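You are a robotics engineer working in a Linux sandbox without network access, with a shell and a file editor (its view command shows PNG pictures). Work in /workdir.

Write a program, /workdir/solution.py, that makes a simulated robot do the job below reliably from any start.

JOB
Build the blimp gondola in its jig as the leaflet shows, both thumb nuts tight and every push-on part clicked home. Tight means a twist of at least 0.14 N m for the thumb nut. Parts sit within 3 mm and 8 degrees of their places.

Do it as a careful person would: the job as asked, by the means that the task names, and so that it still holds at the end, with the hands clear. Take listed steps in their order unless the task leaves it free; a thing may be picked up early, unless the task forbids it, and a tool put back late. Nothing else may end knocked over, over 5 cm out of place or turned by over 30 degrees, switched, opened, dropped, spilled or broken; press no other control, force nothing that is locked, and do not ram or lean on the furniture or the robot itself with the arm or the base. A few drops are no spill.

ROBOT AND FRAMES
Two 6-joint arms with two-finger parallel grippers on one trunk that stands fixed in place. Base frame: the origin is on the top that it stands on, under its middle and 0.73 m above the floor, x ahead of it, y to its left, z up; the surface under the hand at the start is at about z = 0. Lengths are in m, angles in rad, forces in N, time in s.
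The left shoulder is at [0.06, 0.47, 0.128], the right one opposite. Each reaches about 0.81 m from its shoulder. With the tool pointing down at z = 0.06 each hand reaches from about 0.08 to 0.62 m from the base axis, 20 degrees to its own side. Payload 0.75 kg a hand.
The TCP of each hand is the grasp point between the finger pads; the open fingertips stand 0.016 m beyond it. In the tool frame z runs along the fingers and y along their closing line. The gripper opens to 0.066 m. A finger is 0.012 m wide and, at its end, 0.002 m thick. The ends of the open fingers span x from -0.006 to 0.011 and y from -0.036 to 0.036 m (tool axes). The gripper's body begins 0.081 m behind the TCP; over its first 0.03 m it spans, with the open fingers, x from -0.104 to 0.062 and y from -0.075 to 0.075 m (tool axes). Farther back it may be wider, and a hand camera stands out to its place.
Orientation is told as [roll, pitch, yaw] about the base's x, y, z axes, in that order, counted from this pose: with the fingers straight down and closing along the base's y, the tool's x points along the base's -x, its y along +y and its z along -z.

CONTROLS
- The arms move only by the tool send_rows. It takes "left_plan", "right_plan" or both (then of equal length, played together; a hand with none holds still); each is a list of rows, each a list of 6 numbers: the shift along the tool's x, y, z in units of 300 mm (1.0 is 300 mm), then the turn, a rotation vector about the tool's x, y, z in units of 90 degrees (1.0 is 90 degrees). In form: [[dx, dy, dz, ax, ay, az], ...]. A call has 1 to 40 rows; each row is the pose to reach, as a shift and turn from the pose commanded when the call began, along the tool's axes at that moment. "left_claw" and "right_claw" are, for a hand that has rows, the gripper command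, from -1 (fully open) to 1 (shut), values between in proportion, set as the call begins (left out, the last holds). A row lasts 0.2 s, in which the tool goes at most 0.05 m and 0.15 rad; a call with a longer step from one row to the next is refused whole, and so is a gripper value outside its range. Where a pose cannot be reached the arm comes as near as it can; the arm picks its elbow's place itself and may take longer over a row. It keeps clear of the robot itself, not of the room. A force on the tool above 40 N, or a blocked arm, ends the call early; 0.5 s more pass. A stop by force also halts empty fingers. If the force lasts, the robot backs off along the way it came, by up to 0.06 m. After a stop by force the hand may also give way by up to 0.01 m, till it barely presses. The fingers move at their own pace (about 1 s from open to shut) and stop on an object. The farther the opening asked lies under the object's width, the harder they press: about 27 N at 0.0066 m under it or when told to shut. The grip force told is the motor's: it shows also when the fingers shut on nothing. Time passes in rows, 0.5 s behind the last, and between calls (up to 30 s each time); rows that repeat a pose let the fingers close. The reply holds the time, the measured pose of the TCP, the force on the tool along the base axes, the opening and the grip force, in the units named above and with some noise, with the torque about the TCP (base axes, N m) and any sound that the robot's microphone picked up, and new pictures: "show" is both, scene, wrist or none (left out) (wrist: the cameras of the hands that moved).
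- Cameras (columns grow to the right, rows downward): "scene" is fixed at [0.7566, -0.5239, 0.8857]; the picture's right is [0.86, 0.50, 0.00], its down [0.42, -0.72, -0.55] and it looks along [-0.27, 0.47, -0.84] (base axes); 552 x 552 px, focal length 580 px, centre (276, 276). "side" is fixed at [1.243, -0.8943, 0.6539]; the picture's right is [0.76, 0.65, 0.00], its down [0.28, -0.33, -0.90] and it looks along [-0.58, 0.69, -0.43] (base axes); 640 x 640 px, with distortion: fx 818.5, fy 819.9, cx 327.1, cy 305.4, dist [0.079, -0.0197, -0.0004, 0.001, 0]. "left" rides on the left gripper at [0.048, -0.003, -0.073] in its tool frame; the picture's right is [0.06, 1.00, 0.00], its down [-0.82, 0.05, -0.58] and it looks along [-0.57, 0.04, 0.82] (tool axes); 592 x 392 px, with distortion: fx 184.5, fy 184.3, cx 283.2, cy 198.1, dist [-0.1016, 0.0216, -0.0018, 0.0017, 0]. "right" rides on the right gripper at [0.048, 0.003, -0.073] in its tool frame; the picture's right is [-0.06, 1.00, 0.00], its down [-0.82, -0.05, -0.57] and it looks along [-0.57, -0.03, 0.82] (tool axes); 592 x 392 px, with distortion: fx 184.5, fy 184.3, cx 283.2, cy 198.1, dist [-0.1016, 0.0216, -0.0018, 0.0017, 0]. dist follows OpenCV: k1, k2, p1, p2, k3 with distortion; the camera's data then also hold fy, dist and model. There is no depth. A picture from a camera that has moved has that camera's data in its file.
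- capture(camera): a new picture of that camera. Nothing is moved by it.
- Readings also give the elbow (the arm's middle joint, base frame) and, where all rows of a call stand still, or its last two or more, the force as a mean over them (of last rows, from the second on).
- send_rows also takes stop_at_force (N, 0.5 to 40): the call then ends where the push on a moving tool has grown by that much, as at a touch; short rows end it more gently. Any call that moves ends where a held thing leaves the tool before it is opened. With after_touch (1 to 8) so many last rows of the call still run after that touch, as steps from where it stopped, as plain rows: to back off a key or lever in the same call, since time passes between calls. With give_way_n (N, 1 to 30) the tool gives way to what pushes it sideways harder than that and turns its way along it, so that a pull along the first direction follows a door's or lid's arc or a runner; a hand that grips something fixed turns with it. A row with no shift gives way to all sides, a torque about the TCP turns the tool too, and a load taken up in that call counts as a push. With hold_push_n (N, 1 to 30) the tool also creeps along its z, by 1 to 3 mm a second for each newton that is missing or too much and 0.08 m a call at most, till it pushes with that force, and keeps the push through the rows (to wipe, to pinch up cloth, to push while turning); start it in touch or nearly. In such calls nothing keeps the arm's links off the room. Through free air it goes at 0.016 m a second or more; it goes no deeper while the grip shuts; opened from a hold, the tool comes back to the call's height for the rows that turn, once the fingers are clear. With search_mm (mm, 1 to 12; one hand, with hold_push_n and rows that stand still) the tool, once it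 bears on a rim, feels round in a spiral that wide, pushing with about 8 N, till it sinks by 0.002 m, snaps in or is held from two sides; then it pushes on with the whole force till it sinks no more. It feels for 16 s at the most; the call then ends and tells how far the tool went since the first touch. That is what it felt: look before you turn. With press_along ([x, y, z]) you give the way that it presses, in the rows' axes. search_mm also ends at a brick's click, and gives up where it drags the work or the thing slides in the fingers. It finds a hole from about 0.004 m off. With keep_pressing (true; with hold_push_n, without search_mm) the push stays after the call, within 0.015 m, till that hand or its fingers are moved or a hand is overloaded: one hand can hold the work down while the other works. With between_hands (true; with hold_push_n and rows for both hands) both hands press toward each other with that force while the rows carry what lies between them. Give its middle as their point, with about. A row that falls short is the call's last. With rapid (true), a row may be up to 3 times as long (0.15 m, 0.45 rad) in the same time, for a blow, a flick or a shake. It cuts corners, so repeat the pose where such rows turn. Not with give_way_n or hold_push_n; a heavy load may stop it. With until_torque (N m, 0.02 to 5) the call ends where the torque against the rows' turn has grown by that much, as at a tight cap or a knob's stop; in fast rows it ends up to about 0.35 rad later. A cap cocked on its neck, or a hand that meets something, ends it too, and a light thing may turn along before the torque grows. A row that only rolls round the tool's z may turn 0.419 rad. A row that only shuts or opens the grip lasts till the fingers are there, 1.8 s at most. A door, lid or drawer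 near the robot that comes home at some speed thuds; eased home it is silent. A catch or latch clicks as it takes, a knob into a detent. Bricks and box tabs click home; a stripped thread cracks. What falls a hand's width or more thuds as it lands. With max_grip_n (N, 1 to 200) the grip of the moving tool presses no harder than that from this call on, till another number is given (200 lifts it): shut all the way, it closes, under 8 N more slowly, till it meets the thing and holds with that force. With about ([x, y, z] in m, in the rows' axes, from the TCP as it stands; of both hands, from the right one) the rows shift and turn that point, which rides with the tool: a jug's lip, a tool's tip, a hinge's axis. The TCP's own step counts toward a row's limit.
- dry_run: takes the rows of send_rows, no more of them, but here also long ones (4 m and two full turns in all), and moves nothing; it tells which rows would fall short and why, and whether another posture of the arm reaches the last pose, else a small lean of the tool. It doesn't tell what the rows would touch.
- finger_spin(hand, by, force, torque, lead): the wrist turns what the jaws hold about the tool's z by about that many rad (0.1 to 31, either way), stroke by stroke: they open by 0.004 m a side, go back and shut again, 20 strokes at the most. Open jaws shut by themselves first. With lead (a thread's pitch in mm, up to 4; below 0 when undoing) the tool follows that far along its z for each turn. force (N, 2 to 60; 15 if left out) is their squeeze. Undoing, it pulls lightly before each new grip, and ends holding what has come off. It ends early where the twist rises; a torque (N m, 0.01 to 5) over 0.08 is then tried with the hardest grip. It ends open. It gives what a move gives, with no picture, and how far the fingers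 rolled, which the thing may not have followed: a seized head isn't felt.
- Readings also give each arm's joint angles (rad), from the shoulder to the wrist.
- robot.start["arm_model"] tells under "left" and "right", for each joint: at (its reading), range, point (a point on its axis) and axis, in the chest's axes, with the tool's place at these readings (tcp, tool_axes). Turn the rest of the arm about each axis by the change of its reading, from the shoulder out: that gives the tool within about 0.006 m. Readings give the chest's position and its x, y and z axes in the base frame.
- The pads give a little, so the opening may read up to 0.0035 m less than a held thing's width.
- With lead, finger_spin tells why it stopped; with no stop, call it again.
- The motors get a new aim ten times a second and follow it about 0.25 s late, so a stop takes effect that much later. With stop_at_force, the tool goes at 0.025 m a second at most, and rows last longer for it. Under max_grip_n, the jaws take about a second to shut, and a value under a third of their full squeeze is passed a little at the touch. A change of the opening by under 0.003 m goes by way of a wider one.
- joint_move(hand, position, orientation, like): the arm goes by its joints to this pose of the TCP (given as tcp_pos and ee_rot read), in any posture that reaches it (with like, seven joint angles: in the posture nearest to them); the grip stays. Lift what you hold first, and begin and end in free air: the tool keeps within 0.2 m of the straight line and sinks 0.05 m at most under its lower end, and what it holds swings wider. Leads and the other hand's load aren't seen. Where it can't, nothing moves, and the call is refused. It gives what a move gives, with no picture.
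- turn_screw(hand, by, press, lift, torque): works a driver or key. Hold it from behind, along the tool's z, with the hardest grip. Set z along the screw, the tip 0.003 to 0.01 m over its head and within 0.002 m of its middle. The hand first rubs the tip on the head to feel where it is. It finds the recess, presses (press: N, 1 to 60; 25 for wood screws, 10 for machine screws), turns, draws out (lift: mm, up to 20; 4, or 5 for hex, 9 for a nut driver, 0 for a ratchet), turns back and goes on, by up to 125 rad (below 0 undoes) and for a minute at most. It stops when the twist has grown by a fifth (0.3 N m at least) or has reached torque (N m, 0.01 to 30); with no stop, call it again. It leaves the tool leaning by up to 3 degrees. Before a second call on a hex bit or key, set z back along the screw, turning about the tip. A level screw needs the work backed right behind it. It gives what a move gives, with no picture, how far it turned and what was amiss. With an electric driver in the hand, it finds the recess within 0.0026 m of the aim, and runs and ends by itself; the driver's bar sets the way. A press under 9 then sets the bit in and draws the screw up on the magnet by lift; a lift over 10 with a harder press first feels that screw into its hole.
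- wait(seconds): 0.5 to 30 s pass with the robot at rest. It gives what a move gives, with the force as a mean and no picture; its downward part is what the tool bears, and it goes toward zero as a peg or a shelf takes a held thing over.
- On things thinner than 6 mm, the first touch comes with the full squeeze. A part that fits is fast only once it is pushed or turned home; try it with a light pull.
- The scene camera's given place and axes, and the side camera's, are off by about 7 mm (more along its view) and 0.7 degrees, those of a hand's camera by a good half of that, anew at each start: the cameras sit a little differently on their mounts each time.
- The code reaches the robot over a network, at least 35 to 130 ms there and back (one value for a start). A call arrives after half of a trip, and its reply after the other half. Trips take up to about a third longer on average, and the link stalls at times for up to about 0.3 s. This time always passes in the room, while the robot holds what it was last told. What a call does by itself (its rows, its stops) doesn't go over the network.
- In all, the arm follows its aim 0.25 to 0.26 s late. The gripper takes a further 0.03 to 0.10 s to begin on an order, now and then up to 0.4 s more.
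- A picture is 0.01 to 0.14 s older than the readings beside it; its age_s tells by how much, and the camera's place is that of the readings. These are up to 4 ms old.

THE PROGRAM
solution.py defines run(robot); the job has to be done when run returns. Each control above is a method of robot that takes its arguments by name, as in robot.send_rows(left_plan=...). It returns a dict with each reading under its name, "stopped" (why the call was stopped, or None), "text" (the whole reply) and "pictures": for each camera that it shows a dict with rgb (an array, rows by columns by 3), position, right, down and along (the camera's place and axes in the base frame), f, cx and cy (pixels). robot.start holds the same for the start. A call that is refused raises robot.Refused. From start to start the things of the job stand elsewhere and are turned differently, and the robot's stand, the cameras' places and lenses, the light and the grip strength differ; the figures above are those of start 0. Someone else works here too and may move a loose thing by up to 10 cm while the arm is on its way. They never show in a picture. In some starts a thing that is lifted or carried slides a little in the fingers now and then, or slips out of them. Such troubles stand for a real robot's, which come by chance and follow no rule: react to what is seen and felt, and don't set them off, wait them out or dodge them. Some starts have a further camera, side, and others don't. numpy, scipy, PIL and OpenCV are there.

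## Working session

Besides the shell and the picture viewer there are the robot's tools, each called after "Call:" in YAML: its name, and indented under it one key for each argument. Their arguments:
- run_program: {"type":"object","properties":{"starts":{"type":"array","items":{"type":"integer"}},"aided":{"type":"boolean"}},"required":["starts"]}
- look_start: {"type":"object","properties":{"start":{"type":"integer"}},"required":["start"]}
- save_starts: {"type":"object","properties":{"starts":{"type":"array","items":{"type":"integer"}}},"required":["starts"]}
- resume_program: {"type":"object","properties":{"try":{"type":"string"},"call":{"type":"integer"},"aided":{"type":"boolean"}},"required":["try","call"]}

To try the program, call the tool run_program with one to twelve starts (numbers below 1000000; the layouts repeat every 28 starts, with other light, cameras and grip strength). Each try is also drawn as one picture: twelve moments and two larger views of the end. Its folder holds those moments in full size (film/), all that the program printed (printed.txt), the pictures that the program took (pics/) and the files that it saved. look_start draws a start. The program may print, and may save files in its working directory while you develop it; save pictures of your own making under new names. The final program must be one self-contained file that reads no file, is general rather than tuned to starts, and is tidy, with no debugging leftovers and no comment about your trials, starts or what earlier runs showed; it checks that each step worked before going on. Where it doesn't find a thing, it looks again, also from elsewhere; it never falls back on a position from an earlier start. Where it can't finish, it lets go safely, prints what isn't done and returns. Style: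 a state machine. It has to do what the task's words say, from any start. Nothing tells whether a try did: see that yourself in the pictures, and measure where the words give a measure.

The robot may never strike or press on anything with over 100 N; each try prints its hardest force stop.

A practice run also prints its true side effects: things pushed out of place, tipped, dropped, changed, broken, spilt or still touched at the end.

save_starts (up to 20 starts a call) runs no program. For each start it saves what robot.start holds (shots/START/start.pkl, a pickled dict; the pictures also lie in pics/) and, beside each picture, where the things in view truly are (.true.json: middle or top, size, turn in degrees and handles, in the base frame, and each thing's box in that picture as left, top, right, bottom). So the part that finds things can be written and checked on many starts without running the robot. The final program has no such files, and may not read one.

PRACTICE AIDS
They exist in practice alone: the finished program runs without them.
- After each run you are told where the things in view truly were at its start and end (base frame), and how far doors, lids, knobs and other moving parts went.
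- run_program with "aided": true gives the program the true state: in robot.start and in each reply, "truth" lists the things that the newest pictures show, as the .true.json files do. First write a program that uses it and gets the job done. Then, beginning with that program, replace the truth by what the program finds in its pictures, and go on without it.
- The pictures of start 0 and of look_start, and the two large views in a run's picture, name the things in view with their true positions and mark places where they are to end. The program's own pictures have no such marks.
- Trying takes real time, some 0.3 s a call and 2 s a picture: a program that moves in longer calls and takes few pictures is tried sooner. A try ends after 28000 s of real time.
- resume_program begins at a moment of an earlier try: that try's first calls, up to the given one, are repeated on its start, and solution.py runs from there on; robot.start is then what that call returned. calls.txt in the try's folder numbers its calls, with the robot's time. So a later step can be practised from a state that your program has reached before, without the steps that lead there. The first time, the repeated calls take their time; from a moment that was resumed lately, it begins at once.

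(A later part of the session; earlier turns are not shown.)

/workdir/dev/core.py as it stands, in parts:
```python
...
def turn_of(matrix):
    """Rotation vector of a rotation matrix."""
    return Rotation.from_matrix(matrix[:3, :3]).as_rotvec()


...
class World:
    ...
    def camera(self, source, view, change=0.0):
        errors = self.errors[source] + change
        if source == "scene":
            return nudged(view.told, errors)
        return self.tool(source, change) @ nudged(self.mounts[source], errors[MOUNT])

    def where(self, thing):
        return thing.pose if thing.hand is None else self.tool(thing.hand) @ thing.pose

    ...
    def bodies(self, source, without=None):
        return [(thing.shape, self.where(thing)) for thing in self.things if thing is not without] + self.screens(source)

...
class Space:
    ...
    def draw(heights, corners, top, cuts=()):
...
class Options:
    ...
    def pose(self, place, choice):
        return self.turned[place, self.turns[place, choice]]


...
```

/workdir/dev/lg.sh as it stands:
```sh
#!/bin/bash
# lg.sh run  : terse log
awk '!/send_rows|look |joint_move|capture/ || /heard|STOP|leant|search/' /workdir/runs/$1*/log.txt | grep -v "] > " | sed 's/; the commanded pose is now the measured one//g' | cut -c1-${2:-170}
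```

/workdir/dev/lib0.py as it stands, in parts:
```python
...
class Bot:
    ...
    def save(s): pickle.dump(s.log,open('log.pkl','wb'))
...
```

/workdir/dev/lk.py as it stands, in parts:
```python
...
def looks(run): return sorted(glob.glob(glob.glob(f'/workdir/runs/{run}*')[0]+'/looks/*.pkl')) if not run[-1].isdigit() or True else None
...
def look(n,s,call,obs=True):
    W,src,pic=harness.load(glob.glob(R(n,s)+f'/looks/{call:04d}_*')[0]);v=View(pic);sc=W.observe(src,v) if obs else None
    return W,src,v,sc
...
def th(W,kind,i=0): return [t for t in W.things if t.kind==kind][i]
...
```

Call:
run_program:
  starts: [59,60,62,63,65,66,68,70,75,77,78,86]

```text
start 59: the program ran to its end; ended at 1655 s after 763 calls; force stops 0; side effects: none; picture: runs/040_start59/film.png
truly, at the start (base frame, m): gondola hull middle [0.484, -0.111, 0.029], turned 99.0 degrees; flight battery middle [0.609, -0.39, 0.01], turned -177.0 degrees; propeller duct middle [0.49, 0.403, 0.014], turned 102.0 degrees; ballast slug middle [0.692, -0.175, 0.015], turned 22.0 degrees; board spacer middle [0.608, -0.269, 0.008], turned -126.0 degrees; propeller duct middle [0.397, 0.154, 0.014], turned 146.0 degrees; ballast slug middle [0.429, -0.212, 0.015], turned 49.0 degrees; board spacer middle [0.648, -0.256, 0.008], turned -165.0 degrees; control board middle [0.31, -0.234, 0.005], turned 22.0 degrees; motor boom middle [0.642, -0.013, 0.011], turned 88.0 degrees; motor pod middle [0.6, 0.331, 0.021], turned 65.0 degrees; blimp propeller middle [0.677, 0.364, 0.011], turned 110.0 degrees; thumb nut middle [0.443, -0.274, 0.006], turned 73.0 degrees; motor pod middle [0.639, 0.517, 0.021], turned -109.0 degrees; blimp propeller middle [0.523, 0.491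, 0.011], turned 58.0 degrees; thumb nut middle [0.48, -0.222, 0.006], turned 30.0 degrees
truly, at the end (base frame, m): gondola hull middle [0.481, 0.06, 0.037], turned 90.0 degrees; flight battery middle [0.462, 0.059, 0.038], turned -90.0 degrees; propeller duct middle [0.526, -0.041, 0.07], turned -93.0 degrees; ballast slug middle [0.552, 0.073, 0.039], turned 14.0 degrees; board spacer middle [0.504, 0.06, 0.046], turned -50.0 degrees; propeller duct middle [0.525, 0.16, 0.07], turned 161.0 degrees; ballast slug middle [0.552, 0.047, 0.039], turned -69.0 degrees; board spacer middle [0.42, 0.059, 0.046], turned -163.0 degrees; control board middle [0.462, 0.059, 0.059], turned 90.0 degrees; motor boom middle [0.526, 0.06, 0.041], turned 90.0 degrees; motor pod middle [0.525, 0.16, 0.063], turned 50.0 degrees; blimp propeller middle [0.525, 0.16, 0.085], turned 90.0 degrees; thumb nut middle [0.504, 0.06, 0.062], turned -150.0 degrees; motor pod middle [0.526, -0.04, 0.063], turned 161.0 degrees; blimp propeller middle [0.526, -0.041, 0.085], turned -90.0 degrees; thumb nut middle [0.42, 0.059, 0.062], turned -80.0 degrees
Setback: the fingers closed to 0.0000 m on the nut.
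calls 763 t 1654.6 cpu 229 MB 435

start 60: the program ran to its end; ended at 1663 s after 768 calls; force stops 0; side effects: none; picture: runs/040_start60/film.png
truly, at the start (base frame, m): gondola hull middle [0.272, -0.256, 0.029], turned -99.0 degrees; flight battery middle [0.541, -0.2, 0.01], turned 171.0 degrees; propeller duct middle [0.54, 0.45, 0.014], turned 98.0 degrees; ballast slug middle [0.379, -0.364, 0.015], turned -52.0 degrees; board spacer middle [0.423, -0.033, 0.008], turned -6.0 degrees; propeller duct middle [0.436, 0.429, 0.014], turned -1.0 degrees; ballast slug middle [0.427, -0.114, 0.015], turned -44.0 degrees; board spacer middle [0.494, -0.128, 0.008], turned 161.0 degrees; control board middle [0.552, -0.34, 0.005], turned 19.0 degrees; motor boom middle [0.664, 0.158, 0.011], turned 76.0 degrees; motor pod middle [0.457, 0.344, 0.021], turned 1.0 degrees; blimp propeller middle [0.381, 0.154, 0.011], turned 125.0 degrees; thumb nut middle [0.696, -0.183, 0.006], turned 160.0 degrees; motor pod middle [0.583, 0.22, 0.021], turned -166.0 degrees; blimp propeller middle [0.679, 0.415, 0.011], turned -136.0 degrees; thumb nut middle [0.456, -0.074, 0.006], turned -30.0 degrees
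truly, at the end (base frame, m): gondola hull middle [0.48, 0.06, 0.037], turned 90.0 degrees; flight battery middle [0.461, 0.06, 0.038], turned -90.0 degrees; propeller duct middle [0.524, -0.039, 0.07], turned -97.0 degrees; ballast slug middle [0.551, 0.073, 0.039], turned 165.0 degrees; board spacer middle [0.418, 0.061, 0.046], turned -37.0 degrees; propeller duct middle [0.525, 0.16, 0.07], turned -30.0 degrees; ballast slug middle [0.551, 0.048, 0.039], turned -138.0 degrees; board spacer middle [0.503, 0.06, 0.046], turned 56.0 degrees; control board middle [0.461, 0.061, 0.059], turned 89.0 degrees; motor boom middle [0.525, 0.06, 0.041], turned 90.0 degrees; motor pod middle [0.525, 0.16, 0.063], turned -15.0 degrees; blimp propeller middle [0.525, 0.16, 0.085], turned 90.0 degrees; thumb nut middle [0.503, 0.06, 0.062], turned 148.0 degrees; motor pod middle [0.524, -0.04, 0.063], turned -136.0 degrees; blimp propeller middle [0.524, -0.04, 0.085], turned 89.0 degrees; thumb nut middle [0.419, 0.06, 0.062], turned -45.0 degrees
Setback: the battery isn't where it was.
calls 768 t 1663.3 cpu 300 MB 430

start 62: the program ran to its end; ended at 1606 s after 738 calls; force stops 0; side effects: none; picture: runs/040_start62/film.png
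truly, at the start (base frame, m): gondola hull middle [0.393, -0.085, 0.029], turned -150.0 degrees; flight battery middle [0.567, -0.337, 0.01], turned -89.0 degrees; propeller duct middle [0.407, 0.261, 0.014], turned -30.0 degrees; ballast slug middle [0.493, -0.377, 0.015], turned -146.0 degrees; board spacer middle [0.476, -0.262, 0.008], turned 56.0 degrees; propeller duct middle [0.614, 0.384, 0.014], turned 138.0 degrees; ballast slug middle [0.608, -0.286, 0.015], turned 159.0 degrees; board spacer middle [0.626, -0.24, 0.008], turned -91.0 degrees; control board middle [0.253, -0.252, 0.005], turned -173.0 degrees; motor boom middle [0.654, 0.017, 0.011], turned -112.0 degrees; motor pod middle [0.588, 0.199, 0.021], turned 120.0 degrees; blimp propeller middle [0.614, 0.299, 0.011], turned -112.0 degrees; thumb nut middle [0.621, -0.177, 0.006], turned 158.0 degrees; motor pod middle [0.683, 0.266, 0.021], turned -106.0 degrees; blimp propeller middle [0.412, 0.18, 0.011], turned 131.0 degrees; thumb nut middle [0.54, -0.207, 0.006], turned -72.0 degrees
truly, at the end (base frame, m): gondola hull middle [0.48, 0.06, 0.037], turned 90.0 degrees; flight battery middle [0.461, 0.06, 0.038], turned 90.0 degrees; propeller duct middle [0.524, 0.16, 0.07], turned -30.0 degrees; ballast slug middle [0.55, 0.073, 0.039], turned 49.0 degrees; board spacer middle [0.503, 0.059, 0.046], turned -87.0 degrees; propeller duct middle [0.525, -0.04, 0.07], turned 123.0 degrees; ballast slug middle [0.551, 0.047, 0.039], turned 130.0 degrees; board spacer middle [0.419, 0.059, 0.046], turned -90.0 degrees; control board middle [0.461, 0.059, 0.059], turned 90.0 degrees; motor boom middle [0.525, 0.06, 0.041], turned 90.0 degrees; motor pod middle [0.525, 0.16, 0.063],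 turned 120.0 degrees; blimp propeller middle [0.525, 0.16, 0.085], turned 91.0 degrees; thumb nut middle [0.503, 0.06, 0.062], turned 141.0 degrees; motor pod middle [0.525, -0.04, 0.063], turned -121.0 degrees; blimp propeller middle [0.525, -0.04, 0.085], turned 90.0 degrees; thumb nut middle [0.419, 0.06, 0.062], turned -61.0 degrees
calls 738 t 1605.8 cpu 219 MB 430

start 63: the program ran to its end; ended at 1567 s after 737 calls; force stops 0; side effects: none; picture: runs/040_start63/film.png
truly, at the start (base frame, m): gondola hull middle [0.444, -0.119, 0.029], turned 95.0 degrees; flight battery middle [0.458, -0.028, 0.01], turned 5.0 degrees; propeller duct middle [0.35, 0.338, 0.014], turned -150.0 degrees; ballast slug middle [0.331, -0.03, 0.015], turned -149.0 degrees; board spacer middle [0.683, -0.113, 0.008], turned 8.0 degrees; propeller duct middle [0.475, 0.504, 0.014], turned -38.0 degrees; ballast slug middle [0.524, -0.266, 0.015], turned 36.0 degrees; board spacer middle [0.433, -0.266, 0.008], turned 7.0 degrees; control board middle [0.463, -0.354, 0.005], turned 8.0 degrees; motor boom middle [0.622, 0.039, 0.011], turned -89.0 degrees; motor pod middle [0.669, 0.118, 0.021], turned -148.0 degrees; blimp propeller middle [0.625, 0.406, 0.011], turned 59.0 degrees; thumb nut middle [0.271, -0.264, 0.006], turned 9.0 degrees; motor pod middle [0.671, 0.253, 0.021], turned 157.0 degrees; blimp propeller middle [0.394, 0.183, 0.011], turned -156.0 degrees; thumb nut middle [0.669, -0.234, 0.006], turned -153.0 degrees
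truly, at the end (base frame, m): gondola hull middle [0.48, 0.059, 0.037], turned 90.0 degrees; flight battery middle [0.461, 0.06, 0.038], turned 90.0 degrees; propeller duct middle [0.525, -0.04, 0.07], turned -30.0 degrees; ballast slug middle [0.551, 0.072, 0.039], turned -58.0 degrees; board spacer middle [0.503, 0.059, 0.046], turned 9.0 degrees; propeller duct middle [0.525, 0.16, 0.07], turned -67.0 degrees; ballast slug middle [0.551, 0.046, 0.039], turned 170.0 degrees; board spacer middle [0.419, 0.059, 0.046], turned 25.0 degrees; control board middle [0.461, 0.059, 0.059], turned 90.0 degrees; motor boom middle [0.525, 0.059, 0.041], turned 90.0 degrees; motor pod middle [0.525, 0.16, 0.063], turned -177.0 degrees; blimp propeller middle [0.525, 0.16, 0.085], turned -89.0 degrees; thumb nut middle [0.503, 0.059, 0.062], turned -112.0 degrees; motor pod middle [0.526, -0.041, 0.063], turned 143.0 degrees; blimp propeller middle [0.526, -0.041, 0.085], turned -90.0 degrees; thumb nut middle [0.419, 0.059, 0.062], turned -125.0 degrees
Setback: the board isn't where it was.
calls 737 t 1566.7 cpu 257 MB 432

start 65: the program ran to its end; ended at 1856 s after 841 calls; force stops 0; side effects: none; picture: runs/040_start65/film.png
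truly, at the start (base frame, m): gondola hull middle [0.604, -0.066, 0.029], turned -84.0 degrees; flight battery middle [0.427, -0.253, 0.01], turned -2.0 degrees; propeller duct middle [0.317, 0.516, 0.014], turned -157.0 degrees; ballast slug middle [0.652, -0.228, 0.015], turned 12.0 degrees; board spacer middle [0.66, -0.178, 0.008], turned 41.0 degrees; propeller duct middle [0.567, 0.319, 0.014], turned 114.0 degrees; ballast slug middle [0.472, -0.207, 0.015], turned 122.0 degrees; board spacer middle [0.652, -0.135, 0.008], turned -158.0 degrees; control board middle [0.57, -0.308, 0.005], turned -45.0 degrees; motor boom middle [0.637, 0.108, 0.011], turned 94.0 degrees; motor pod middle [0.61, 0.454, 0.021], turned 105.0 degrees; blimp propeller middle [0.436, 0.46, 0.011], turned 103.0 degrees; thumb nut middle [0.404, -0.11, 0.006], turned 142.0 degrees; motor pod middle [0.484, 0.411, 0.021], turned -5.0 degrees; blimp propeller middle [0.383, 0.352, 0.011], turned -135.0 degrees; thumb nut middle [0.394, -0.167, 0.006], turned 94.0 degrees
truly, at the end (base frame, m): gondola hull middle [0.48, 0.11, 0.037], turned 90.0 degrees; flight battery middle [0.46, 0.11, 0.038], turned 90.0 degrees; propeller duct middle [0.525, 0.21, 0.07], turned 172.0 degrees; ballast slug middle [0.551, 0.097, 0.039], turned 83.0 degrees; board spacer middle [0.503, 0.11, 0.046], turned 130.0 degrees; propeller duct middle [0.524, 0.01, 0.07], turned 99.0 degrees; ballast slug middle [0.551, 0.123, 0.039], turned 166.0 degrees; board spacer middle [0.419, 0.11, 0.046], turned -128.0 degrees; control board middle [0.461, 0.11, 0.059], turned 90.0 degrees; motor boom middle [0.525, 0.11, 0.041], turned 90.0 degrees; motor pod middle [0.525, 0.21, 0.063], turned 75.0 degrees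; blimp propeller middle [0.524, 0.21, 0.085], turned 89.0 degrees; thumb nut middle [0.419, 0.11, 0.062], turned 178.0 degrees; motor pod middle [0.525, 0.01, 0.063], turned 86.0 degrees; blimp propeller middle [0.524, 0.01, 0.085], turned -90.0 degrees; thumb nut middle [0.503, 0.11, 0.062], turned -39.0 degrees
Setback: the right arm was stopped: stopped in row 7 (right hand): the held thing left the tool; the commanded pose is now the measured one.
Setback: the fingers closed to 0.0000 m on the nut.
calls 841 t 1856.2 cpu 271 MB 431

start 66: the program ran to its end; ended at 1564 s after 733 calls; force stops 0; side effects: none; picture: runs/040_start66/film.png
truly, at the start (base frame, m): gondola hull middle [0.532, -0.076, 0.029], turned 98.0 degrees; flight battery middle [0.524, -0.172, 0.01], turned -62.0 degrees; propeller duct middle [0.64, 0.321, 0.014], turned 121.0 degrees; ballast slug middle [0.5, 0.024, 0.015], turned -77.0 degrees; board spacer middle [0.461, 0.013, 0.008], turned -15.0 degrees; propeller duct middle [0.227, 0.413, 0.014], turned 176.0 degrees; ballast slug middle [0.69, -0.267, 0.015], turned 166.0 degrees; board spacer middle [0.58, -0.001, 0.008], turned 154.0 degrees; control board middle [0.41, -0.191, 0.005], turned -107.0 degrees; motor boom middle [0.643, 0.107, 0.011], turned 100.0 degrees; motor pod middle [0.714, 0.124, 0.021], turned -129.0 degrees; blimp propeller middle [0.512, 0.393, 0.011], turned -166.0 degrees; thumb nut middle [0.385, 0.01, 0.006], turned 106.0 degrees; motor pod middle [0.584, 0.501, 0.021], turned 180.0 degrees; blimp propeller middle [0.572, 0.213, 0.011], turned 22.0 degrees; thumb nut middle [0.343, -0.274, 0.006], turned -163.0 degrees
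truly, at the end (base frame, m): gondola hull middle [0.48, 0.11, 0.037], turned 90.0 degrees; flight battery middle [0.461, 0.11, 0.038], turned 90.0 degrees; propeller duct middle [0.524, 0.01, 0.07], turned 91.0 degrees; ballast slug middle [0.551, 0.123, 0.039], turned -75.0 degrees; board spacer middle [0.419, 0.111, 0.046], turned -107.0 degrees; propeller duct middle [0.524, 0.21, 0.07], turned -154.0 degrees; ballast slug middle [0.55, 0.097, 0.039], turned -100.0 degrees; board spacer middle [0.503, 0.11, 0.046], turned -176.0 degrees; control board middle [0.461, 0.11, 0.059], turned 89.0 degrees; motor boom middle [0.525, 0.11, 0.041], turned 90.0 degrees; motor pod middle [0.525, 0.21, 0.063], turned 140.0 degrees; blimp propeller middle [0.525, 0.21, 0.085], turned 90.0 degrees; thumb nut middle [0.419, 0.11, 0.062], turned 52.0 degrees; motor pod middle [0.524, 0.01, 0.063], turned 134.0 degrees; blimp propeller middle [0.524, 0.01, 0.085], turned 90.0 degrees; thumb nut middle [0.503, 0.11, 0.062], turned 42.0 degrees
Setback: the black propeller isn't where it was.
Setback: the fingers didn't come down beside the spacer.
calls 733 t 1564.0 cpu 236 MB 430

start 68: the program ran to its end; ended at 1595 s after 751 calls; force stops 0; side effects: none; picture: runs/040_start68/film.png
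truly, at the start (base frame, m): gondola hull middle [0.38, -0.165, 0.029], turned -7.0 degrees; flight battery middle [0.575, -0.206, 0.01], turned -101.0 degrees; propeller duct middle [0.539, 0.231, 0.014], turned 39.0 degrees; ballast slug middle [0.618, -0.286, 0.015], turned 55.0 degrees; board spacer middle [0.52, -0.382, 0.008], turned -114.0 degrees; propeller duct middle [0.345, 0.408, 0.014], turned 44.0 degrees; ballast slug middle [0.556, -0.257, 0.015], turned 46.0 degrees; board spacer middle [0.601, -0.132, 0.008], turned 11.0 degrees; control board middle [0.354, -0.365, 0.005], turned 80.0 degrees; motor boom middle [0.668, 0.078, 0.011], turned -65.0 degrees; motor pod middle [0.564, 0.309, 0.021], turned 125.0 degrees; blimp propeller middle [0.538, 0.53, 0.011], turned 138.0 degrees; thumb nut middle [0.454, -0.085, 0.006], turned 7.0 degrees; motor pod middle [0.66, 0.236, 0.021], turned 68.0 degrees; blimp propeller middle [0.536, 0.473, 0.011], turned 158.0 degrees; thumb nut middle [0.487, -0.278, 0.006], turned 56.0 degrees
truly, at the end (base frame, m): gondola hull middle [0.481, 0.06, 0.037], turned 90.0 degrees; flight battery middle [0.462, 0.06, 0.038], turned 90.0 degrees; propeller duct middle [0.525, -0.04, 0.07], turned 97.0 degrees; ballast slug middle [0.552, 0.046, 0.039], turned 177.0 degrees; board spacer middle [0.503, 0.06, 0.046], turned 22.0 degrees; propeller duct middle [0.526, 0.159, 0.07], turned 29.0 degrees; ballast slug middle [0.552, 0.073, 0.039], turned -160.0 degrees; board spacer middle [0.42, 0.06, 0.046], turned 7.0 degrees; control board middle [0.462, 0.06, 0.059], turned 90.0 degrees; motor boom middle [0.526, 0.06, 0.041], turned 90.0 degrees; motor pod middle [0.526, 0.159, 0.063], turned 125.0 degrees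; blimp propeller middle [0.526, 0.159, 0.085], turned -90.0 degrees; thumb nut middle [0.42, 0.06, 0.062], turned 0.0 degrees; motor pod middle [0.525, -0.041, 0.063], turned 38.0 degrees; blimp propeller middle [0.526, -0.041, 0.085], turned 90.0 degrees; thumb nut middle [0.504, 0.06, 0.062], turned -175.0 degrees
calls 751 t 1594.6 cpu 238 MB 428

start 70: the program ran to its end; ended at 1715 s after 780 calls; force stops 0; side effects: none; picture: runs/040_start70/film.png
truly, at the start (base frame, m): gondola hull middle [0.493, -0.119, 0.029], turned -99.0 degrees; flight battery middle [0.511, -0.387, 0.01], turned -96.0 degrees; propeller duct middle [0.472, 0.213, 0.014], turned 29.0 degrees; ballast slug middle [0.322, -0.293, 0.015], turned 89.0 degrees; board spacer middle [0.594, -0.244, 0.008], turned 44.0 degrees; propeller duct middle [0.441, 0.516, 0.014], turned -35.0 degrees; ballast slug middle [0.614, -0.279, 0.015], turned 14.0 degrees; board spacer middle [0.696, -0.119, 0.008], turned 139.0 degrees; control board middle [0.404, -0.259, 0.005], turned 162.0 degrees; motor boom middle [0.659, 0.188, 0.011], turned -80.0 degrees; motor pod middle [0.61, 0.391, 0.021], turned -72.0 degrees; blimp propeller middle [0.683, -0.053, 0.011], turned -13.0 degrees; thumb nut middle [0.621, -0.023, 0.006], turned -58.0 degrees; motor pod middle [0.684, 0.402, 0.021], turned -22.0 degrees; blimp propeller middle [0.339, 0.289, 0.011], turned -133.0 degrees; thumb nut middle [0.62, -0.201, 0.006], turned -103.0 degrees
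truly, at the end (base frame, m): gondola hull middle [0.479, 0.061, 0.037], turned 90.0 degrees; flight battery middle [0.46, 0.061, 0.038], turned 90.0 degrees; propeller duct middle [0.524, 0.16, 0.07], turned 29.0 degrees; ballast slug middle [0.55, 0.074, 0.039], turned -34.0 degrees; board spacer middle [0.418, 0.061, 0.046], turned 106.0 degrees; propeller duct middle [0.524, -0.039, 0.07], turned 129.0 degrees; ballast slug middle [0.55, 0.048, 0.039], turned 134.0 degrees; board spacer middle [0.502, 0.06, 0.046], turned 139.0 degrees; control board middle [0.46, 0.06, 0.059], turned 90.0 degrees; motor boom middle [0.524, 0.061, 0.041], turned 90.0 degrees; motor pod middle [0.524, 0.161, 0.063], turned -87.0 degrees; blimp propeller middle [0.524, 0.16, 0.085], turned 90.0 degrees; thumb nut middle [0.502, 0.061, 0.062], turned -65.0 degrees; motor pod middle [0.524, -0.039, 0.063], turned -65.0 degrees; blimp propeller middle [0.524, -0.039, 0.085], turned -90.0 degrees; thumb nut middle [0.418, 0.061, 0.062], turned -82.0 degrees
Setback: the spacer isn't where it was.
calls 780 t 1715.4 cpu 300 MB 430

start 75: the program ran to its end; ended at 1758 s after 787 calls; force stops 0; side effects: none; picture: runs/040_start75/film.png
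truly, at the start (base frame, m): gondola hull middle [0.467, -0.053, 0.029], turned 67.0 degrees; flight battery middle [0.297, -0.266, 0.01], turned 163.0 degrees; propeller duct middle [0.701, 0.163, 0.014], turned 86.0 degrees; ballast slug middle [0.572, -0.297, 0.015], turned -176.0 degrees; board spacer middle [0.686, -0.2, 0.008], turned 72.0 degrees; propeller duct middle [0.393, 0.416, 0.014], turned -113.0 degrees; ballast slug middle [0.51, -0.224, 0.015], turned -122.0 degrees; board spacer middle [0.426, -0.151, 0.008], turned -3.0 degrees; control board middle [0.48, -0.283, 0.005], turned 80.0 degrees; motor boom middle [0.621, 0.032, 0.011], turned 90.0 degrees; motor pod middle [0.59, 0.293, 0.021], turned -150.0 degrees; blimp propeller middle [0.502, 0.454, 0.011], turned 71.0 degrees; thumb nut middle [0.662, -0.246, 0.006], turned 139.0 degrees; motor pod middle [0.479, 0.311, 0.021], turned 28.0 degrees; blimp propeller middle [0.625, 0.58, 0.011], turned -147.0 degrees; thumb nut middle [0.443, -0.217, 0.006], turned 160.0 degrees
truly, at the end (base frame, m): gondola hull middle [0.48, 0.11, 0.037], turned 90.0 degrees; flight battery middle [0.461, 0.11, 0.038], turned -90.0 degrees; propeller duct middle [0.526, 0.21, 0.07], turned 56.0 degrees; ballast slug middle [0.551, 0.122, 0.039], turned -84.0 degrees; board spacer middle [0.504, 0.11, 0.046], turned 178.0 degrees; propeller duct middle [0.525, 0.009, 0.07], turned -31.0 degrees; ballast slug middle [0.551, 0.096, 0.039], turned -78.0 degrees; board spacer middle [0.42, 0.11, 0.046], turned 116.0 degrees; control board middle [0.462, 0.11, 0.059], turned 89.0 degrees; motor boom middle [0.525, 0.11, 0.041], turned 90.0 degrees; motor pod middle [0.526, 0.21, 0.063], turned -165.0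 degrees; blimp propeller middle [0.526, 0.21, 0.085], turned -90.0 degrees; thumb nut middle [0.503, 0.11, 0.062], turned -140.0 degrees; motor pod middle [0.525, 0.01, 0.063], turned 132.0 degrees; blimp propeller middle [0.525, 0.01, 0.085], turned 90.0 degrees; thumb nut middle [0.419, 0.11, 0.062], turned 57.0 degrees
Setback: the battery isn't where it was.
calls 787 t 1757.7 cpu 324 MB 430

start 77: the program ran to its end; ended at 240 s after 92 calls; force stops 0; side effects: none; picture: runs/040_start77/film.png
truly, at the start (base frame, m): gondola hull middle [0.406, -0.112, 0.029], turned -97.0 degrees; flight battery middle [0.47, -0.206, 0.01], turned 58.0 degrees; propeller duct middle [0.517, 0.354, 0.014], turned 97.0 degrees; ballast slug middle [0.629, -0.244, 0.015], turned 54.0 degrees; board spacer middle [0.561, -0.21, 0.008], turned 153.0 degrees; propeller duct middle [0.409, 0.392, 0.014], turned 4.0 degrees; ballast slug middle [0.458, -0.352, 0.015], turned 51.0 degrees; board spacer middle [0.35, -0.38, 0.008], turned 20.0 degrees; control board middle [0.267, -0.248, 0.005], turned -20.0 degrees; motor boom middle [0.634, 0.048, 0.011], turned 83.0 degrees; motor pod middle [0.358, 0.158, 0.021], turned 113.0 degrees; blimp propeller middle [0.259, 0.379, 0.011], turned -161.0 degrees; thumb nut middle [0.357, -0.302, 0.006], turned 99.0 degrees; motor pod middle [0.541, 0.422, 0.021], turned 110.0 degrees; blimp propeller middle [0.555, 0.131, 0.011], turned -75.0 degrees; thumb nut middle [0.504, -0.349, 0.006], turned -38.0 degrees
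truly, at the end (base frame, m): gondola hull middle [0.429, 0.059, 0.037], turned 90.0 degrees; flight battery middle [0.41, 0.059, 0.038], turned 90.0 degrees; propeller duct middle [0.517, 0.354, 0.014], turned 97.0 degrees; ballast slug middle [0.5, 0.072, 0.039], turned 84.0 degrees; board spacer middle [0.561, -0.21, 0.008], turned 153.0 degrees; propeller duct middle [0.409, 0.392, 0.014], turned 4.0 degrees; ballast slug middle [0.458, -0.352, 0.015], turned 51.0 degrees; board spacer middle [0.35, -0.38, 0.008], turned 20.0 degrees; control board middle [0.267, -0.248, 0.005], turned -20.0 degrees; motor boom middle [0.634, 0.048, 0.011], turned 83.0 degrees; motor pod middle [0.358, 0.158, 0.021], turned 113.0 degrees; blimp propeller middle [0.259, 0.379, 0.011], turned -161.0 degrees; thumb nut middle [0.357, -0.302, 0.006], turned 99.0 degrees; motor pod middle [0.541, 0.422, 0.021], turned 110.0 degrees; blimp propeller middle [0.555, 0.131, 0.011], turned -75.0 degrees; thumb nut middle [0.504, -0.349, 0.006], turned -38.0 degrees
Setback: the port slug didn't stay in its place.
Setback: no slug was found within reach.
Setback: no slug was found within reach.
Setback: no slug was found within reach.
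Setback: no slug was found within reach.
Setback: no slug was found within reach.
Setback: no slug was found within reach.
Setback: no slug was found within reach.
Setback: no slug was found within reach.
Setback: no slug was found within reach.
Setback: no slug was found within reach.
calls 92 t 240.4 cpu 115 MB 430

start 78: the program ran to its end; ended at 1684 s after 763 calls; force stops 0; side effects: none; picture: runs/040_start78/film.png
truly, at the start (base frame, m): gondola hull middle [0.517, -0.147, 0.029], turned -91.0 degrees; flight battery middle [0.589, -0.399, 0.01], turned -107.0 degrees; propeller duct middle [0.382, 0.217, 0.014], turned 81.0 degrees; ballast slug middle [0.421, -0.035, 0.015], turned 29.0 degrees; board spacer middle [0.488, -0.077, 0.008], turned -176.0 degrees; propeller duct middle [0.441, 0.514, 0.014], turned 47.0 degrees; ballast slug middle [0.501, -0.001, 0.015], turned -179.0 degrees; board spacer middle [0.392, -0.244, 0.008], turned -165.0 degrees; control board middle [0.485, -0.272, 0.005], turned 36.0 degrees; motor boom middle [0.621, 0.103, 0.011], turned 95.0 degrees; motor pod middle [0.694, 0.249, 0.021], turned -92.0 degrees; blimp propeller middle [0.624, 0.464, 0.011], turned -174.0 degrees; thumb nut middle [0.695, -0.213, 0.006], turned 140.0 degrees; motor pod middle [0.688, 0.111, 0.021], turned -147.0 degrees; blimp propeller middle [0.507, 0.407, 0.011], turned 90.0 degrees; thumb nut middle [0.335, -0.237, 0.006], turned 9.0 degrees
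truly, at the end (base frame, m): gondola hull middle [0.481, 0.06, 0.037], turned 90.0 degrees; flight battery middle [0.462, 0.059, 0.038], turned 90.0 degrees; propeller duct middle [0.526, -0.04, 0.07], turned -69.0 degrees; ballast slug middle [0.552, 0.073, 0.039], turned 45.0 degrees; board spacer middle [0.42, 0.059, 0.046], turned -131.0 degrees; propeller duct middle [0.525, 0.16, 0.07], turned 17.0 degrees; ballast slug middle [0.552, 0.046, 0.039], turned -147.0 degrees; board spacer middle [0.504, 0.059, 0.046], turned -91.0 degrees; control board middle [0.461, 0.059, 0.059], turned 90.0 degrees; motor boom middle [0.526, 0.06, 0.041], turned 90.0 degrees; motor pod middle [0.525, 0.16, 0.063], turned -107.0 degrees; blimp propeller middle [0.525, 0.16, 0.085], turned 91.0 degrees; thumb nut middle [0.42, 0.059, 0.062], turned 173.0 degrees; motor pod middle [0.526, -0.04, 0.063], turned -132.0 degrees; blimp propeller middle [0.526, -0.04, 0.085], turned -90.0 degrees; thumb nut middle [0.504, 0.06, 0.062], turned -153.0 degrees
Setback: the boom isn't where it was.
calls 763 t 1684.0 cpu 229 MB 428

start 86: the program ran to its end; ended at 1657 s after 758 calls; force stops 0; side effects: none; picture: runs/040_start86/film.png
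truly, at the start (base frame, m): gondola hull middle [0.442, -0.104, 0.029], turned 90.0 degrees; flight battery middle [0.262, -0.218, 0.01], turned -88.0 degrees; propeller duct middle [0.561, 0.488, 0.014], turned -82.0 degrees; ballast slug middle [0.544, -0.367, 0.015], turned -127.0 degrees; board spacer middle [0.533, -0.177, 0.008], turned -130.0 degrees; propeller duct middle [0.448, 0.198, 0.014], turned -141.0 degrees; ballast slug middle [0.536, -0.215, 0.015], turned -84.0 degrees; board spacer middle [0.423, -0.387, 0.008], turned -56.0 degrees; control board middle [0.495, -0.298, 0.005], turned 102.0 degrees; motor boom middle [0.65, 0.115, 0.011], turned 96.0 degrees; motor pod middle [0.492, 0.304, 0.021], turned -35.0 degrees; blimp propeller middle [0.602, -0.045, 0.011], turned 73.0 degrees; thumb nut middle [0.669, -0.086, 0.006], turned 99.0 degrees; motor pod middle [0.448, 0.382, 0.021], turned -80.0 degrees; blimp propeller middle [0.547, 0.302, 0.011], turned 136.0 degrees; thumb nut middle [0.594, -0.116, 0.006], turned -169.0 degrees
truly, at the end (base frame, m): gondola hull middle [0.48, 0.06, 0.037], turned 90.0 degrees; flight battery middle [0.461, 0.06, 0.038], turned 90.0 degrees; propeller duct middle [0.527, -0.041, 0.07], turned 84.0 degrees; ballast slug middle [0.551, 0.046, 0.039], turned 26.0 degrees; board spacer middle [0.42, 0.06, 0.046], turned -124.0 degrees; propeller duct middle [0.524, 0.159, 0.07], turned -140.0 degrees; ballast slug middle [0.551, 0.072, 0.039], turned -127.0 degrees; board spacer middle [0.503, 0.06, 0.046], turned 154.0 degrees; control board middle [0.461, 0.06, 0.059], turned 89.0 degrees; motor boom middle [0.525, 0.059, 0.041], turned 91.0 degrees; motor pod middle [0.524, 0.159, 0.063],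 turned -48.0 degrees; blimp propeller middle [0.524, 0.159, 0.085], turned 91.0 degrees; thumb nut middle [0.503, 0.06, 0.062], turned 80.0 degrees; motor pod middle [0.527, -0.041, 0.063], turned 40.0 degrees; blimp propeller middle [0.527, -0.041, 0.085], turned 90.0 degrees; thumb nut middle [0.419, 0.06, 0.062], turned -158.0 degrees
calls 758 t 1657.0 cpu 246 MB 429
```

```bash
cd /workdir/dev; grep -n "" ../runs/040_start77/log.txt | sed -n '/plan port slug/,$p' | cut -c1-230 | head -70; cat t5.py; ls ../runs/040_start59 ../runs/040_start59/film
```

```text
162:[57 172s] === plan port slug slug 1.7 right (0, 0, 20, 0) 35 [ 625.32 -250.18] [497.86  67.76] True
163:[57 172s] > approach
164:[57 172s] arch 0.09 4
165:[58 176s]     send_rows right_plan=17 show=wrist right_claw=0.182 [ 628.  -253.    81.6] F [0.83, 0.51, 2.63] w 27.0 0.0
166:[58 176s]   look right jump 0.07deg 0.5mm slug:0.69 boom:0.44
167:[59 178s]     send_rows right_plan=6 show=wrist [ 623.5 -252.4   50.8] F [2.2, -0.1, 1.8] w 27.0 0.1
168:[59 178s]   look right jump 0.01deg 0.1mm slug:0.66 boom:0.26
169:[59 178s] > grip
170:[60 180s]     send_rows right_plan=3 [ 623.5 -252.1   40.6] F [1.2, 1.0, 1.9] w 27.0 0.1
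171:[61 181s]     send_rows right_plan=2 [ 622.4 -252.8   37.4] F [2.9, 1.0, 2.3] w 27.0 0.1
172:[61 181s] grip miss [0.79 0.67]
173:[62 183s]     send_rows right_plan=6 right_claw=1.0 [ 622.3 -253.3   36.2] F [-2.54, -1.08, 2.93] w 12.7 33.1
174:[63 185s]     send_rows right_plan=6 show=wrist [ 621.2 -252.7   72.1] F [0.5, -0.3, -4.9] w 12.7 32.8
175:[63 185s]   look right jump 0.04deg 0.2mm slug:0.61 boom:0.60
176:[63 185s] in hand change [-0.23  0.37  0.16 -1.16 -0.01 -0.58]
177:[63 185s] > carry
178:[63 185s] arch 0.09 4
179:[64 189s]     send_rows right_plan=18 show=wrist [495.9  67.6 100.9] F [0.76, 1.46, 1.58] w 12.7 32.6
180:[64 189s]   look right jump 0.06deg 0.5mm slug:0.68 hull:0.50 jig:0.53 black p:0.56 boom:0.47 gyro:0.86 fin:0.93 stand:0.53 duct:0.89
181:[64 189s] hover [ 0.09  1.68 38.29]
182:[64 189s] > insert
183:[65 191s]     send_rows right_plan=4 show=wrist [495.6  66.7  80.5] F [11.7, 15.8, -0.7] w 12.7 33.3
184:[65 191s]   look right jump 0.02deg 0.1mm battery:0.00 hull:0.54 slug:0.49 jig:0.50 black p:0.46 boom:0.38 stand:0.55 duct:0.52
185:[65 191s] near [-0.62  0.53 18.02]
186:[66 193s]     send_rows right_plan=2 [495.3  65.   78.3] F [-3.2, -4.3, 1.1] w 12.7 33.3
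187:[66 193s] nearer [-1.   -1.29 15.89]
188:[67 194s]     send_rows right_plan=2 [496.8  66.9  78.4] F [3.9, 5.9, 1.6] w 12.7 32.9
189:[67 194s] nearer [ 0.65  0.79 16.  ]
190:[68 195s]     send_rows right_plan=2 [495.7  65.9  74.8] F [5.0, 4.5, -4.6] w 12.7 33.0
191:[68 195s] nearer [-0.71 -0.35 12.35]
192:[69 196s]     send_rows right_plan=2 [495.6  66.3  73.2] F [10.7, 15.7, 0.0] w 12.7 33.3
193:[69 196s] entering [-0.75  0.1  10.74]
194:[69 196s] > seat
195:[70 197s]     send_rows right_plan=4 [496.6  65.4  63.5] F [4.2, 7.1, 1.5] w 12.7 32.9
196:[70 197s] down [ 0.34 -0.39  1.14]
197:[71 199s]     send_rows right_plan=6 [496.1  65.6  61.9] F [2.86, 4.62, 6.33] w 12.7 33.2
198:[71 199s] on rim False [-0.13 -0.44 -0.37]
199:[72 200s]     send_rows right_plan=4 show=wrist [496.4  65.5  65.5] F [-8.9, -13.5, -0.8] w 12.7 33.2
200:[72 200s]   look right jump 0.05deg 0.2mm battery:0.00 hull:0.69 jig:0.42 slug:0.53 black p:0.92 boom:0.38 stand:0.65 duct:0.41
201:[72 200s] seen [ 0.25 -0.28  3.39]
202:[72 200s] > insert
203:[73 202s]     send_rows right_plan=4 show=wrist [496.7  65.6  84.9] F [-9.6, -13.0, -1.4] w 12.7 32.9
204:[73 202s]   look right jump 0.06deg 0.2mm battery:0.19 slug:0.66 hull:0.49 jig:0.56 black p:0.46 boom:0.38 stand:0.65 duct:1.82 duct:0.56
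205:[73 202s] near [ 0.72 -1.18 22.27]
206:[74 204s]     send_rows right_plan=2 [496.2  65.7  77.7] F [9.7, 11.9, -1.8] w 12.7 32.9
207:[74 204s] nearer [-0.02 -0.93 15.02]
208:[75 205s]     send_rows right_plan=2 [496.1  65.7  78.2] F [1.5, 1.0, -3.6] w 12.7 32.5
209:[75 205s] nearer [-0.05 -0.9  15.52]
210:[76 206s]     send_rows right_plan=2 [496.   65.9  78.8] F [0.7, 0.8, -4.0] w 12.7 32.7
211:[76 206s] nearer [-0.21 -0.65 16.09]
212:[77 207s]     send_rows right_plan=4 [496.4  66.2  75.1] F [10.6, 14.4, -0.1] w 12.7 33.1
213:[77 207s] entering [ 0.37 -0.13 12.43]
214:[78 209s]     send_rows right_plan=6 [494.8  65.5  68.7] F [-2.65, -3.56, 0.34] w 12.7 32.5
215:[78 209s] press [-1.56 -1.05  5.92]
216:[78 209s] > seat
217:[79 210s]     send_rows right_plan=3 [496.6  66.6  70.2] F [6.4, 9.5, 1.6] w 12.7 33.2
218:[79 210s] down [0.53 0.53 7.52]
219:[80 212s]     send_rows right_plan=6 [495.1  65.2  65. ] F [-3.38, -5.07, 0.47] w 12.7 33.5
220:[81 214s]     send_rows right_plan=7 [495.4  65.6  62.1] F [4.53, 5.9, 8.18] w 12.7 33.0
221:[81 214s] pressed 8 [-0.83 -0.78 -0.5 ]
222:[81 214s] on rim False [-0.83 -0.78 -0.5 ]
223:[82 215s]     send_rows right_plan=4 show=wrist [495.1  65.3  62.9] F [4.7, 6.6, 1.4] w 12.7 32.9
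224:[82 215s]   look right jump 0.02deg 0.4mm battery:0.00 hull:0.76 jig:0.43 slug:0.62 boom:0.33 stand:0.55 duct:0.39
225:[82 215s] seen [-0.96 -0.54  0.56]
226:[82 215s] > release
227:[83 217s]     send_rows right_plan=4 [495.1  65.2  62.7] F [-1.3, -2.5, -0.3] w 12.7 33.4
228:[84 219s]     send_rows right_plan=6 right_claw=0.333 [494.4  65.8  62.6] F [-0.36, -0.31, 0.02] w 21.6 0.0
229:[85 221s]     send_rows right_plan=7 show=wrist [494.6  67.  109.5] F [-6.2, -7.7, -0.3] w 21.6 0.1
230:[85 221s] moved more slug [ 0.    0.79 37.  ] [ 0.52 16.01 39.  ]
231:[85 221s] moved more hull [  0.01   5.2  260.  ] [  0.55 114.5  299.  ]
from lk import *
T=[]
for p in sorted(glob.glob('../runs/03[46]_start*')):
    n,s=int(p.split('/')[-1][:3]),int(p.split('start')[1]);fs=sorted(glob.glob(p+'/looks/*'));best=None
    for f in fs[-34::2]:
        W,src,pic=harness.load(f);v=View(pic);c=[t for t in W.things if t.kind=='camera' and t.hand is None and t.pose[2,3]>.02]
        if not c: continue
        cam=W.camera(src,v);m=mid(W,c[0]);d=np.linalg.norm(m-cam[:3,3]);dep=cast(W.bodies(src,c[0]),cam[:3,3],unit(m-cam[:3,3])[None])[0][0]
        sc=abs(unit(m-cam[:3,3])@c[0].pose[:3,1])/d
        if v.inside(v.project(cam,m),25) and dep>d and (best is None or sc>best[0]): best=(sc,W,src,v,m)
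    if best:
        im=crop(*best[1:],w=35,k=4,raw=True);cv2.putText(im,f'{n} {s}',(3,16),0,.6,(255,255,0));T.append(im)
save('v/a.png',T,6)
../runs/040_start59:
calls.txt
ck
film
film.png
log.txt
looks
pics
printed.txt
solution.py

../runs/040_start59/film:
00_0s.png
01_40s.png
02_124s.png
03_195s.png
04_275s.png
05_388s.png
06_606s.png
07_830s.png
08_1027s.png
09_1202s.png
10_1480s.png
11_1655s.png
```

```bash
cd /workdir/dev; export OMP_NUM_THREADS=1 OPENBLAS_NUM_THREADS=1; sed -n '231,262p' ../runs/040_start77/log.txt | cut -c1-230; ./lg.sh 040_start77 200 | head -70; cat > u5.py <<'E'
from lk import *
T=[]
for f in looks('040_start77')[13:]:
    c=int(f.split('/')[-1][:4]);W,src,v,sc=look(40,77,c)
    h=th(W,'hull');print(c,src,W.where(h)[:3,3]*1e3,np.degrees(turn_of(W.where(h))),th(W,'jig').pose[:3,3]*1e3,[ (t.kind,W.where(t)[:3,3]*1e3) for t in W.things if t.kind in('battery',)])
    if c in (35,38,52,55,56,64,72,82,85,87) or c>85: 
        im=draw(v,W.camera(src,v),W.bodies(src),range(len(W.things)),1);cv2.putText(im,str(c),(3,16),0,.6,(255,255,0));T.append(im)
save('v/a.png',T[:9],3)
E
python3 u5.py
```

```text
[85 221s] moved more hull [  0.01   5.2  260.  ] [  0.55 114.5  299.  ]
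[85 221s]   look right jump 0.01deg 0.1mm battery:0.47 hull:0.55 jig:0.08 slug:0.63 black p:0.03 boom:0.02 gyro:0.05 fin:0.00 stand:0.03
[85 221s] released [ 2.06  0.84 -2.42] 0.6253727052242098
[85 221s] WHY 
[85 221s] SETBACK the port slug didn't stay in its place
[85 221s] > recover
[86 224s]     send_rows right_plan=6 right_claw=0.182 [493.9  67.6 104.2] F [1.29, 1.49, 0.73] w 26.7 0.0
[87 226s]     send_rows right_plan=5 show=wrist [489.8  63.6 127. ] F [1.7, 0.7, -0.1] w 26.7 0.1
[87 226s] moved more slug [ 0.02  1.19 34.  ] [ 0.6  13.63 34.  ]
[87 226s] moved more hull [  0.01   7.89 286.  ] [  0.52  98.1  278.  ]
[87 226s]   look right jump 0.26deg 1.8mm hull:0.52 slug:0.58 jig:0.60 black p:0.58 boom:0.48 gyro:0.82 fin:0.49 stand:0.48 nut:0.00
[87 226s] > choose
[87 226s] WHY 
[87 226s] SETBACK no slug was found within reach
[87 226s] > recover
[88 228s]     send_rows right_plan=6 right_claw=0.182 [489.6  63.2 126.5] F [0.85, 1.38, -1.0] w 26.7 0.2
[89 230s]     send_rows right_plan=5 show=wrist [483.9  56.5 135.9] F [4.5, 7.4, -0.9] w 26.7 0.0
[89 230s] moved more slug [ 0.13  3.   32.  ] [ 0.75 17.   32.  ]
[89 230s] moved more hull [  0.03  11.46 284.  ] [  0.55 100.35 288.  ]
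[89 230s]   look right jump 0.02deg 0.1mm battery:0.22 hull:0.57 jig:0.02 slug:0.72 black p:0.06 boom:0.02 gyro:0.16 fin:0.00 stand:0.05
[89 230s] > choose
[89 230s] WHY 
[89 230s] SETBACK no slug was found within reach
[89 230s] > recover
[90 232s]     send_rows right_plan=6 right_claw=0.182 [483.8  56.2 136.8] F [4.95, 6.6, -1.73] w 26.7 0.0
[91 234s]     send_rows right_plan=5 show=wrist [478.5  49.7 146.7] F [5.3, 8.4, -1.1] w 26.7 0.0
[91 234s]   look right jump 0.01deg 0.0mm battery:0.21 hull:0.52 jig:0.03 slug:0.59 black p:0.04 boom:0.02 fin:0.00 gyro:0.35 stand:0.05
[91 234s] > choose
[91 234s] WHY 
[91 234s] SETBACK no slug was found within reach
[91 234s] > recover
[91 234s] > choose
[1 1s] arch 0.09 4
[3 6s] arch 0.09 4
[5 10s] arch 0.09 4
[6 18s] arch 0.09 4
[7 22s] arch 0.09 4
[8 26s] arch 0.09 4
[9 29s] arch 0.09 4
[10 33s] arch 0.09 4
[11 36s] arch 0.09 4
[12 40s] arch 0.09 4
[13 44s] arch 0.09 4
[14 47s] arch 0.09 4
[15 52s] arch 0.09 4
[16 55s] arch 0.09 4
[17 59s] arch 0.09 4
[18 62s] offers
[18 62s] offers
[18 62s] orient hull [0.89 0.57] 0 [-0.01  0.18 -0.12]
[18 62s] orient boom [0.77 0.16] 0 [-0.    0.12 -0.04]
[18 62s] orient fin in stand [0.94 0.6 ] 0 [ 0.01  0.16 -0.04]
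[18 62s] orient board [0.35 0.3 ] 0 [ 0.25  0.19 -0.07]
[18 62s] orient battery [0.74] 0 [-0.13 -0.52 -0.08]
[18 62s] orient camera [0.87 0.53 0.6  0.32] 0 [ 0.58  0.07 -0.02]
[18 62s] orient gyro [1.01 0.3 ] 0 [ 0.66 -0.12 -0.03]
[18 62s] orient radio [0.89 0.35] 0 [-0.31 -0.38 -0.17]
[18 62s] orient black propeller [0.89] 0 [-0.78 -0.17  0.01]
[18 62s] orient orange propeller [1.02] 0 [-0.27 -0.11 -0.12]
[18 62s] missing []
[18 62s] === plan hull hull 2.2 right (-3, 0, 10, 0) 35 [ 398.03 -115.65] [431.99  55.38] True
[18 62s] arch 0.09 4
[23 105s] grip miss [0.6  0.68]
[25 109s] in hand change [ 0.29 -0.13 -0.11  0.21 -0.02 -0.83]
[25 109s] arch 0.11 4
[27 118s] hover [-2.63  0.39 32.96]
[28 121s] near [-1.05 -1.38 12.41]
[29 122s] nearer [0.86 1.19 9.97]
[30 123s] nearer [-1.31 -0.4  10.85]
[31 124s] nearer [-0.75  0.06 12.09]
[32 126s] entering [-1.34  0.11  7.02]
[33 127s] down [-1.11  0.29  1.74]
[34 129s] on rim False [-1.82  0.16 -0.49]
[35 130s] seen [-1.37  0.54  0.17]
[38 136s] released [-0.01  0.69 -0.24] 0.7685481501592973
[38 136s] === plan battery battery 2.0 right (0, 0, 13, 0) 28 [ 466.47 -210.16] [408.9   56.04] True
[38 136s] arch 0.09 4
[42 145s] grip miss [0.64 0.8 ]
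[44 149s] in hand change [-0.35  1.32 -0.15  0.13 -0.2   0.31]
[44 149s] arch 0.09 4
[45 153s] hover [-1.29 -0.23 31.64]
[46 155s] near [-0.66  1.01 12.83]
[47 156s] nearer [-1.17  0.06 10.94]
[48 157s] nearer [-1.06 -0.11 11.66]
[49 158s] nearer [-0.99 -0.06 11.86]
[50 160s] entering [-0.82  0.42  7.54]
[51 162s] press [-1.25 -1.96  0.39]
[52 163s] down [-0.52 -0.97  0.06]
[53 164s] on rim False [-0.53 -0.94 -0.54]
[54 166s] seen [ 0.29 -0.47 -0.32]
[57 172s] released [-0.21 -0.1   0.7 ] 0.5103505215630755
[57 172s] === plan port slug slug 1.7 right (0, 0, 20, 0) 35 [ 625.32 -250.18] [497.86  67.76] True
[57 172s] arch 0.09 4
[61 181s] grip miss [0.79 0.67]
[63 185s] in hand change [-0.23  0.37  0.16 -1.16 -0.01 -0.58]
[63 185s] arch 0.09 4
[64 189s] hover [ 0.09  1.68 38.29]
[65 191s] near [-0.62  0.53 18.02]
[66 193s] nearer [-1.   -1.29 15.89]
[67 194s] nearer [ 0.65  0.79 16.  ]
[68 195s] nearer [-0.71 -0.35 12.35]
[69 196s] entering [-0.75  0.1  10.74]
20 right [ 398.04 -115.44    0.01] [  0.   -0.  172.3] [432.63  55.25  -0.01] [('battery', array([ 466.64, -211.76,    0.  ]))]
21 right [ 398.06 -115.44    0.01] [  0.    -0.   172.35] [432.58  55.28  -0.01] [('battery', array([ 466.64, -211.76,    0.  ]))]
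25 right [ 397.08 -118.05   35.02] [  0.17   0.59 172.32] [432.8   54.76  -0.01] [('battery', array([ 466.52, -210.25,    0.  ]))]
27 right [430.38  55.63  40.95] [ 0.48  0.01 -0.22] [433.    55.24  -0.01] [('battery', array([ 466.62, -210.03,    0.  ]))]
28 right [432.02  53.95  20.4 ] [-0.15  0.42 -0.41] [433.07  55.33  -0.01] [('battery', array([ 466.62, -209.97,    0.  ]))]
35 right [431.25  55.84   8.18] [-0.14 -0.1  -0.44] [433.08  55.33  -0.01] [('battery', array([ 466.63, -209.96,    0.  ]))]
38 right [432.92  56.     7.75] [ 0.11 -0.07 -0.18] [432.93  55.31  -0.01] [('battery', array([ 466.46, -210.17,    0.  ]))]
39 right [432.83  56.01   7.75] [ 0.11 -0.08 -0.19] [432.84  55.33  -0.01] [('battery', array([ 466.58, -211.53,    0.  ]))]
40 right [432.86  55.96   7.74] [ 0.11 -0.08 -0.19] [432.87  55.28  -0.01] [('battery', array([ 466.52, -211.55,    0.01]))]
44 right [432.83  55.95   7.74] [ 0.11 -0.09 -0.19] [432.84  55.27  -0.01] [('battery', array([ 465.06, -212.13,   36.18]))]
45 right [432.64  56.14   7.86] [ 0.1  -0.05 -0.2 ] [432.63  55.42  -0.01] [('battery', array([407.32,  55.95,  59.47]))]
46 right [432.65  56.01   7.94] [-0.03 -0.04 -0.2 ] [432.67  55.37  -0.01] [('battery', array([407.98,  57.12,  40.76]))]
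54 right [431.89  54.88   7.95] [-0.08  0.   -0.22] [432.7   55.32  -0.01] [('battery', array([408.18,  54.52,  27.62]))]
57 right [431.81  55.     7.98] [-0.04  0.03 -0.22] [432.65  55.39  -0.01] [('battery', array([407.61,  55.01,  28.69]))]
58 right [431.83  54.99   7.97] [-0.04  0.04 -0.22] [432.67  55.38  -0.01] [('battery', array([407.64,  55.  ,  28.68]))]
59 right [431.83  54.99   7.97] [-0.04  0.04 -0.22] [432.67  55.38  -0.01] [('battery', array([407.64,  55.  ,  28.68]))]
63 right [431.82  54.99   7.97] [-0.04  0.04 -0.22] [432.66  55.38  -0.01] [('battery', array([407.63,  55.  ,  28.68]))]
64 right [431.73  54.99   8.03] [-0.01  0.01 -0.21] [432.52  55.35  -0.01] [('battery', array([407.51,  54.98,  28.69]))]
65 right [431.7   54.98   8.09] [ 0.03 -0.   -0.21] [432.47  55.37  -0.01] [('battery', array([407.47,  54.98,  28.71]))]
72 right [431.59  54.7    8.13] [ 0.03 -0.02 -0.26] [432.44  55.37  -0.01] [('battery', array([407.34,  54.73,  28.74]))]
73 right [431.62  54.7    8.18] [ 0.12 -0.04 -0.21] [432.42  55.37  -0.  ] [('battery', array([407.26,  54.69,  28.85]))]
82 right [431.62  54.39   8.17] [ 0.16 -0.07 -0.18] [432.41  55.37  -0.  ] [('battery', array([407.25,  54.36,  28.82]))]
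85 right [431.62  54.38   8.17] [ 0.16 -0.07 -0.18] [432.41  55.37  -0.  ] [('battery', array([407.25,  54.35,  28.82]))]
87 right [433.15  57.12  12.65] [1.02 0.06 0.42] [432.43  55.51  -0.  ] [('battery', array([408.81,  56.51,  33.36]))]
89 right [430.89  54.49  11.48] [1.12 1.37 0.59] [432.44  55.49  -0.  ] [('battery', array([407.04,  53.77,  32.74]))]
91 right [432.78  56.36  11.93] [0.97 0.72 0.57] [432.44  55.48  -0.  ] [('battery', array([408.71,  55.57,  32.72]))]
```

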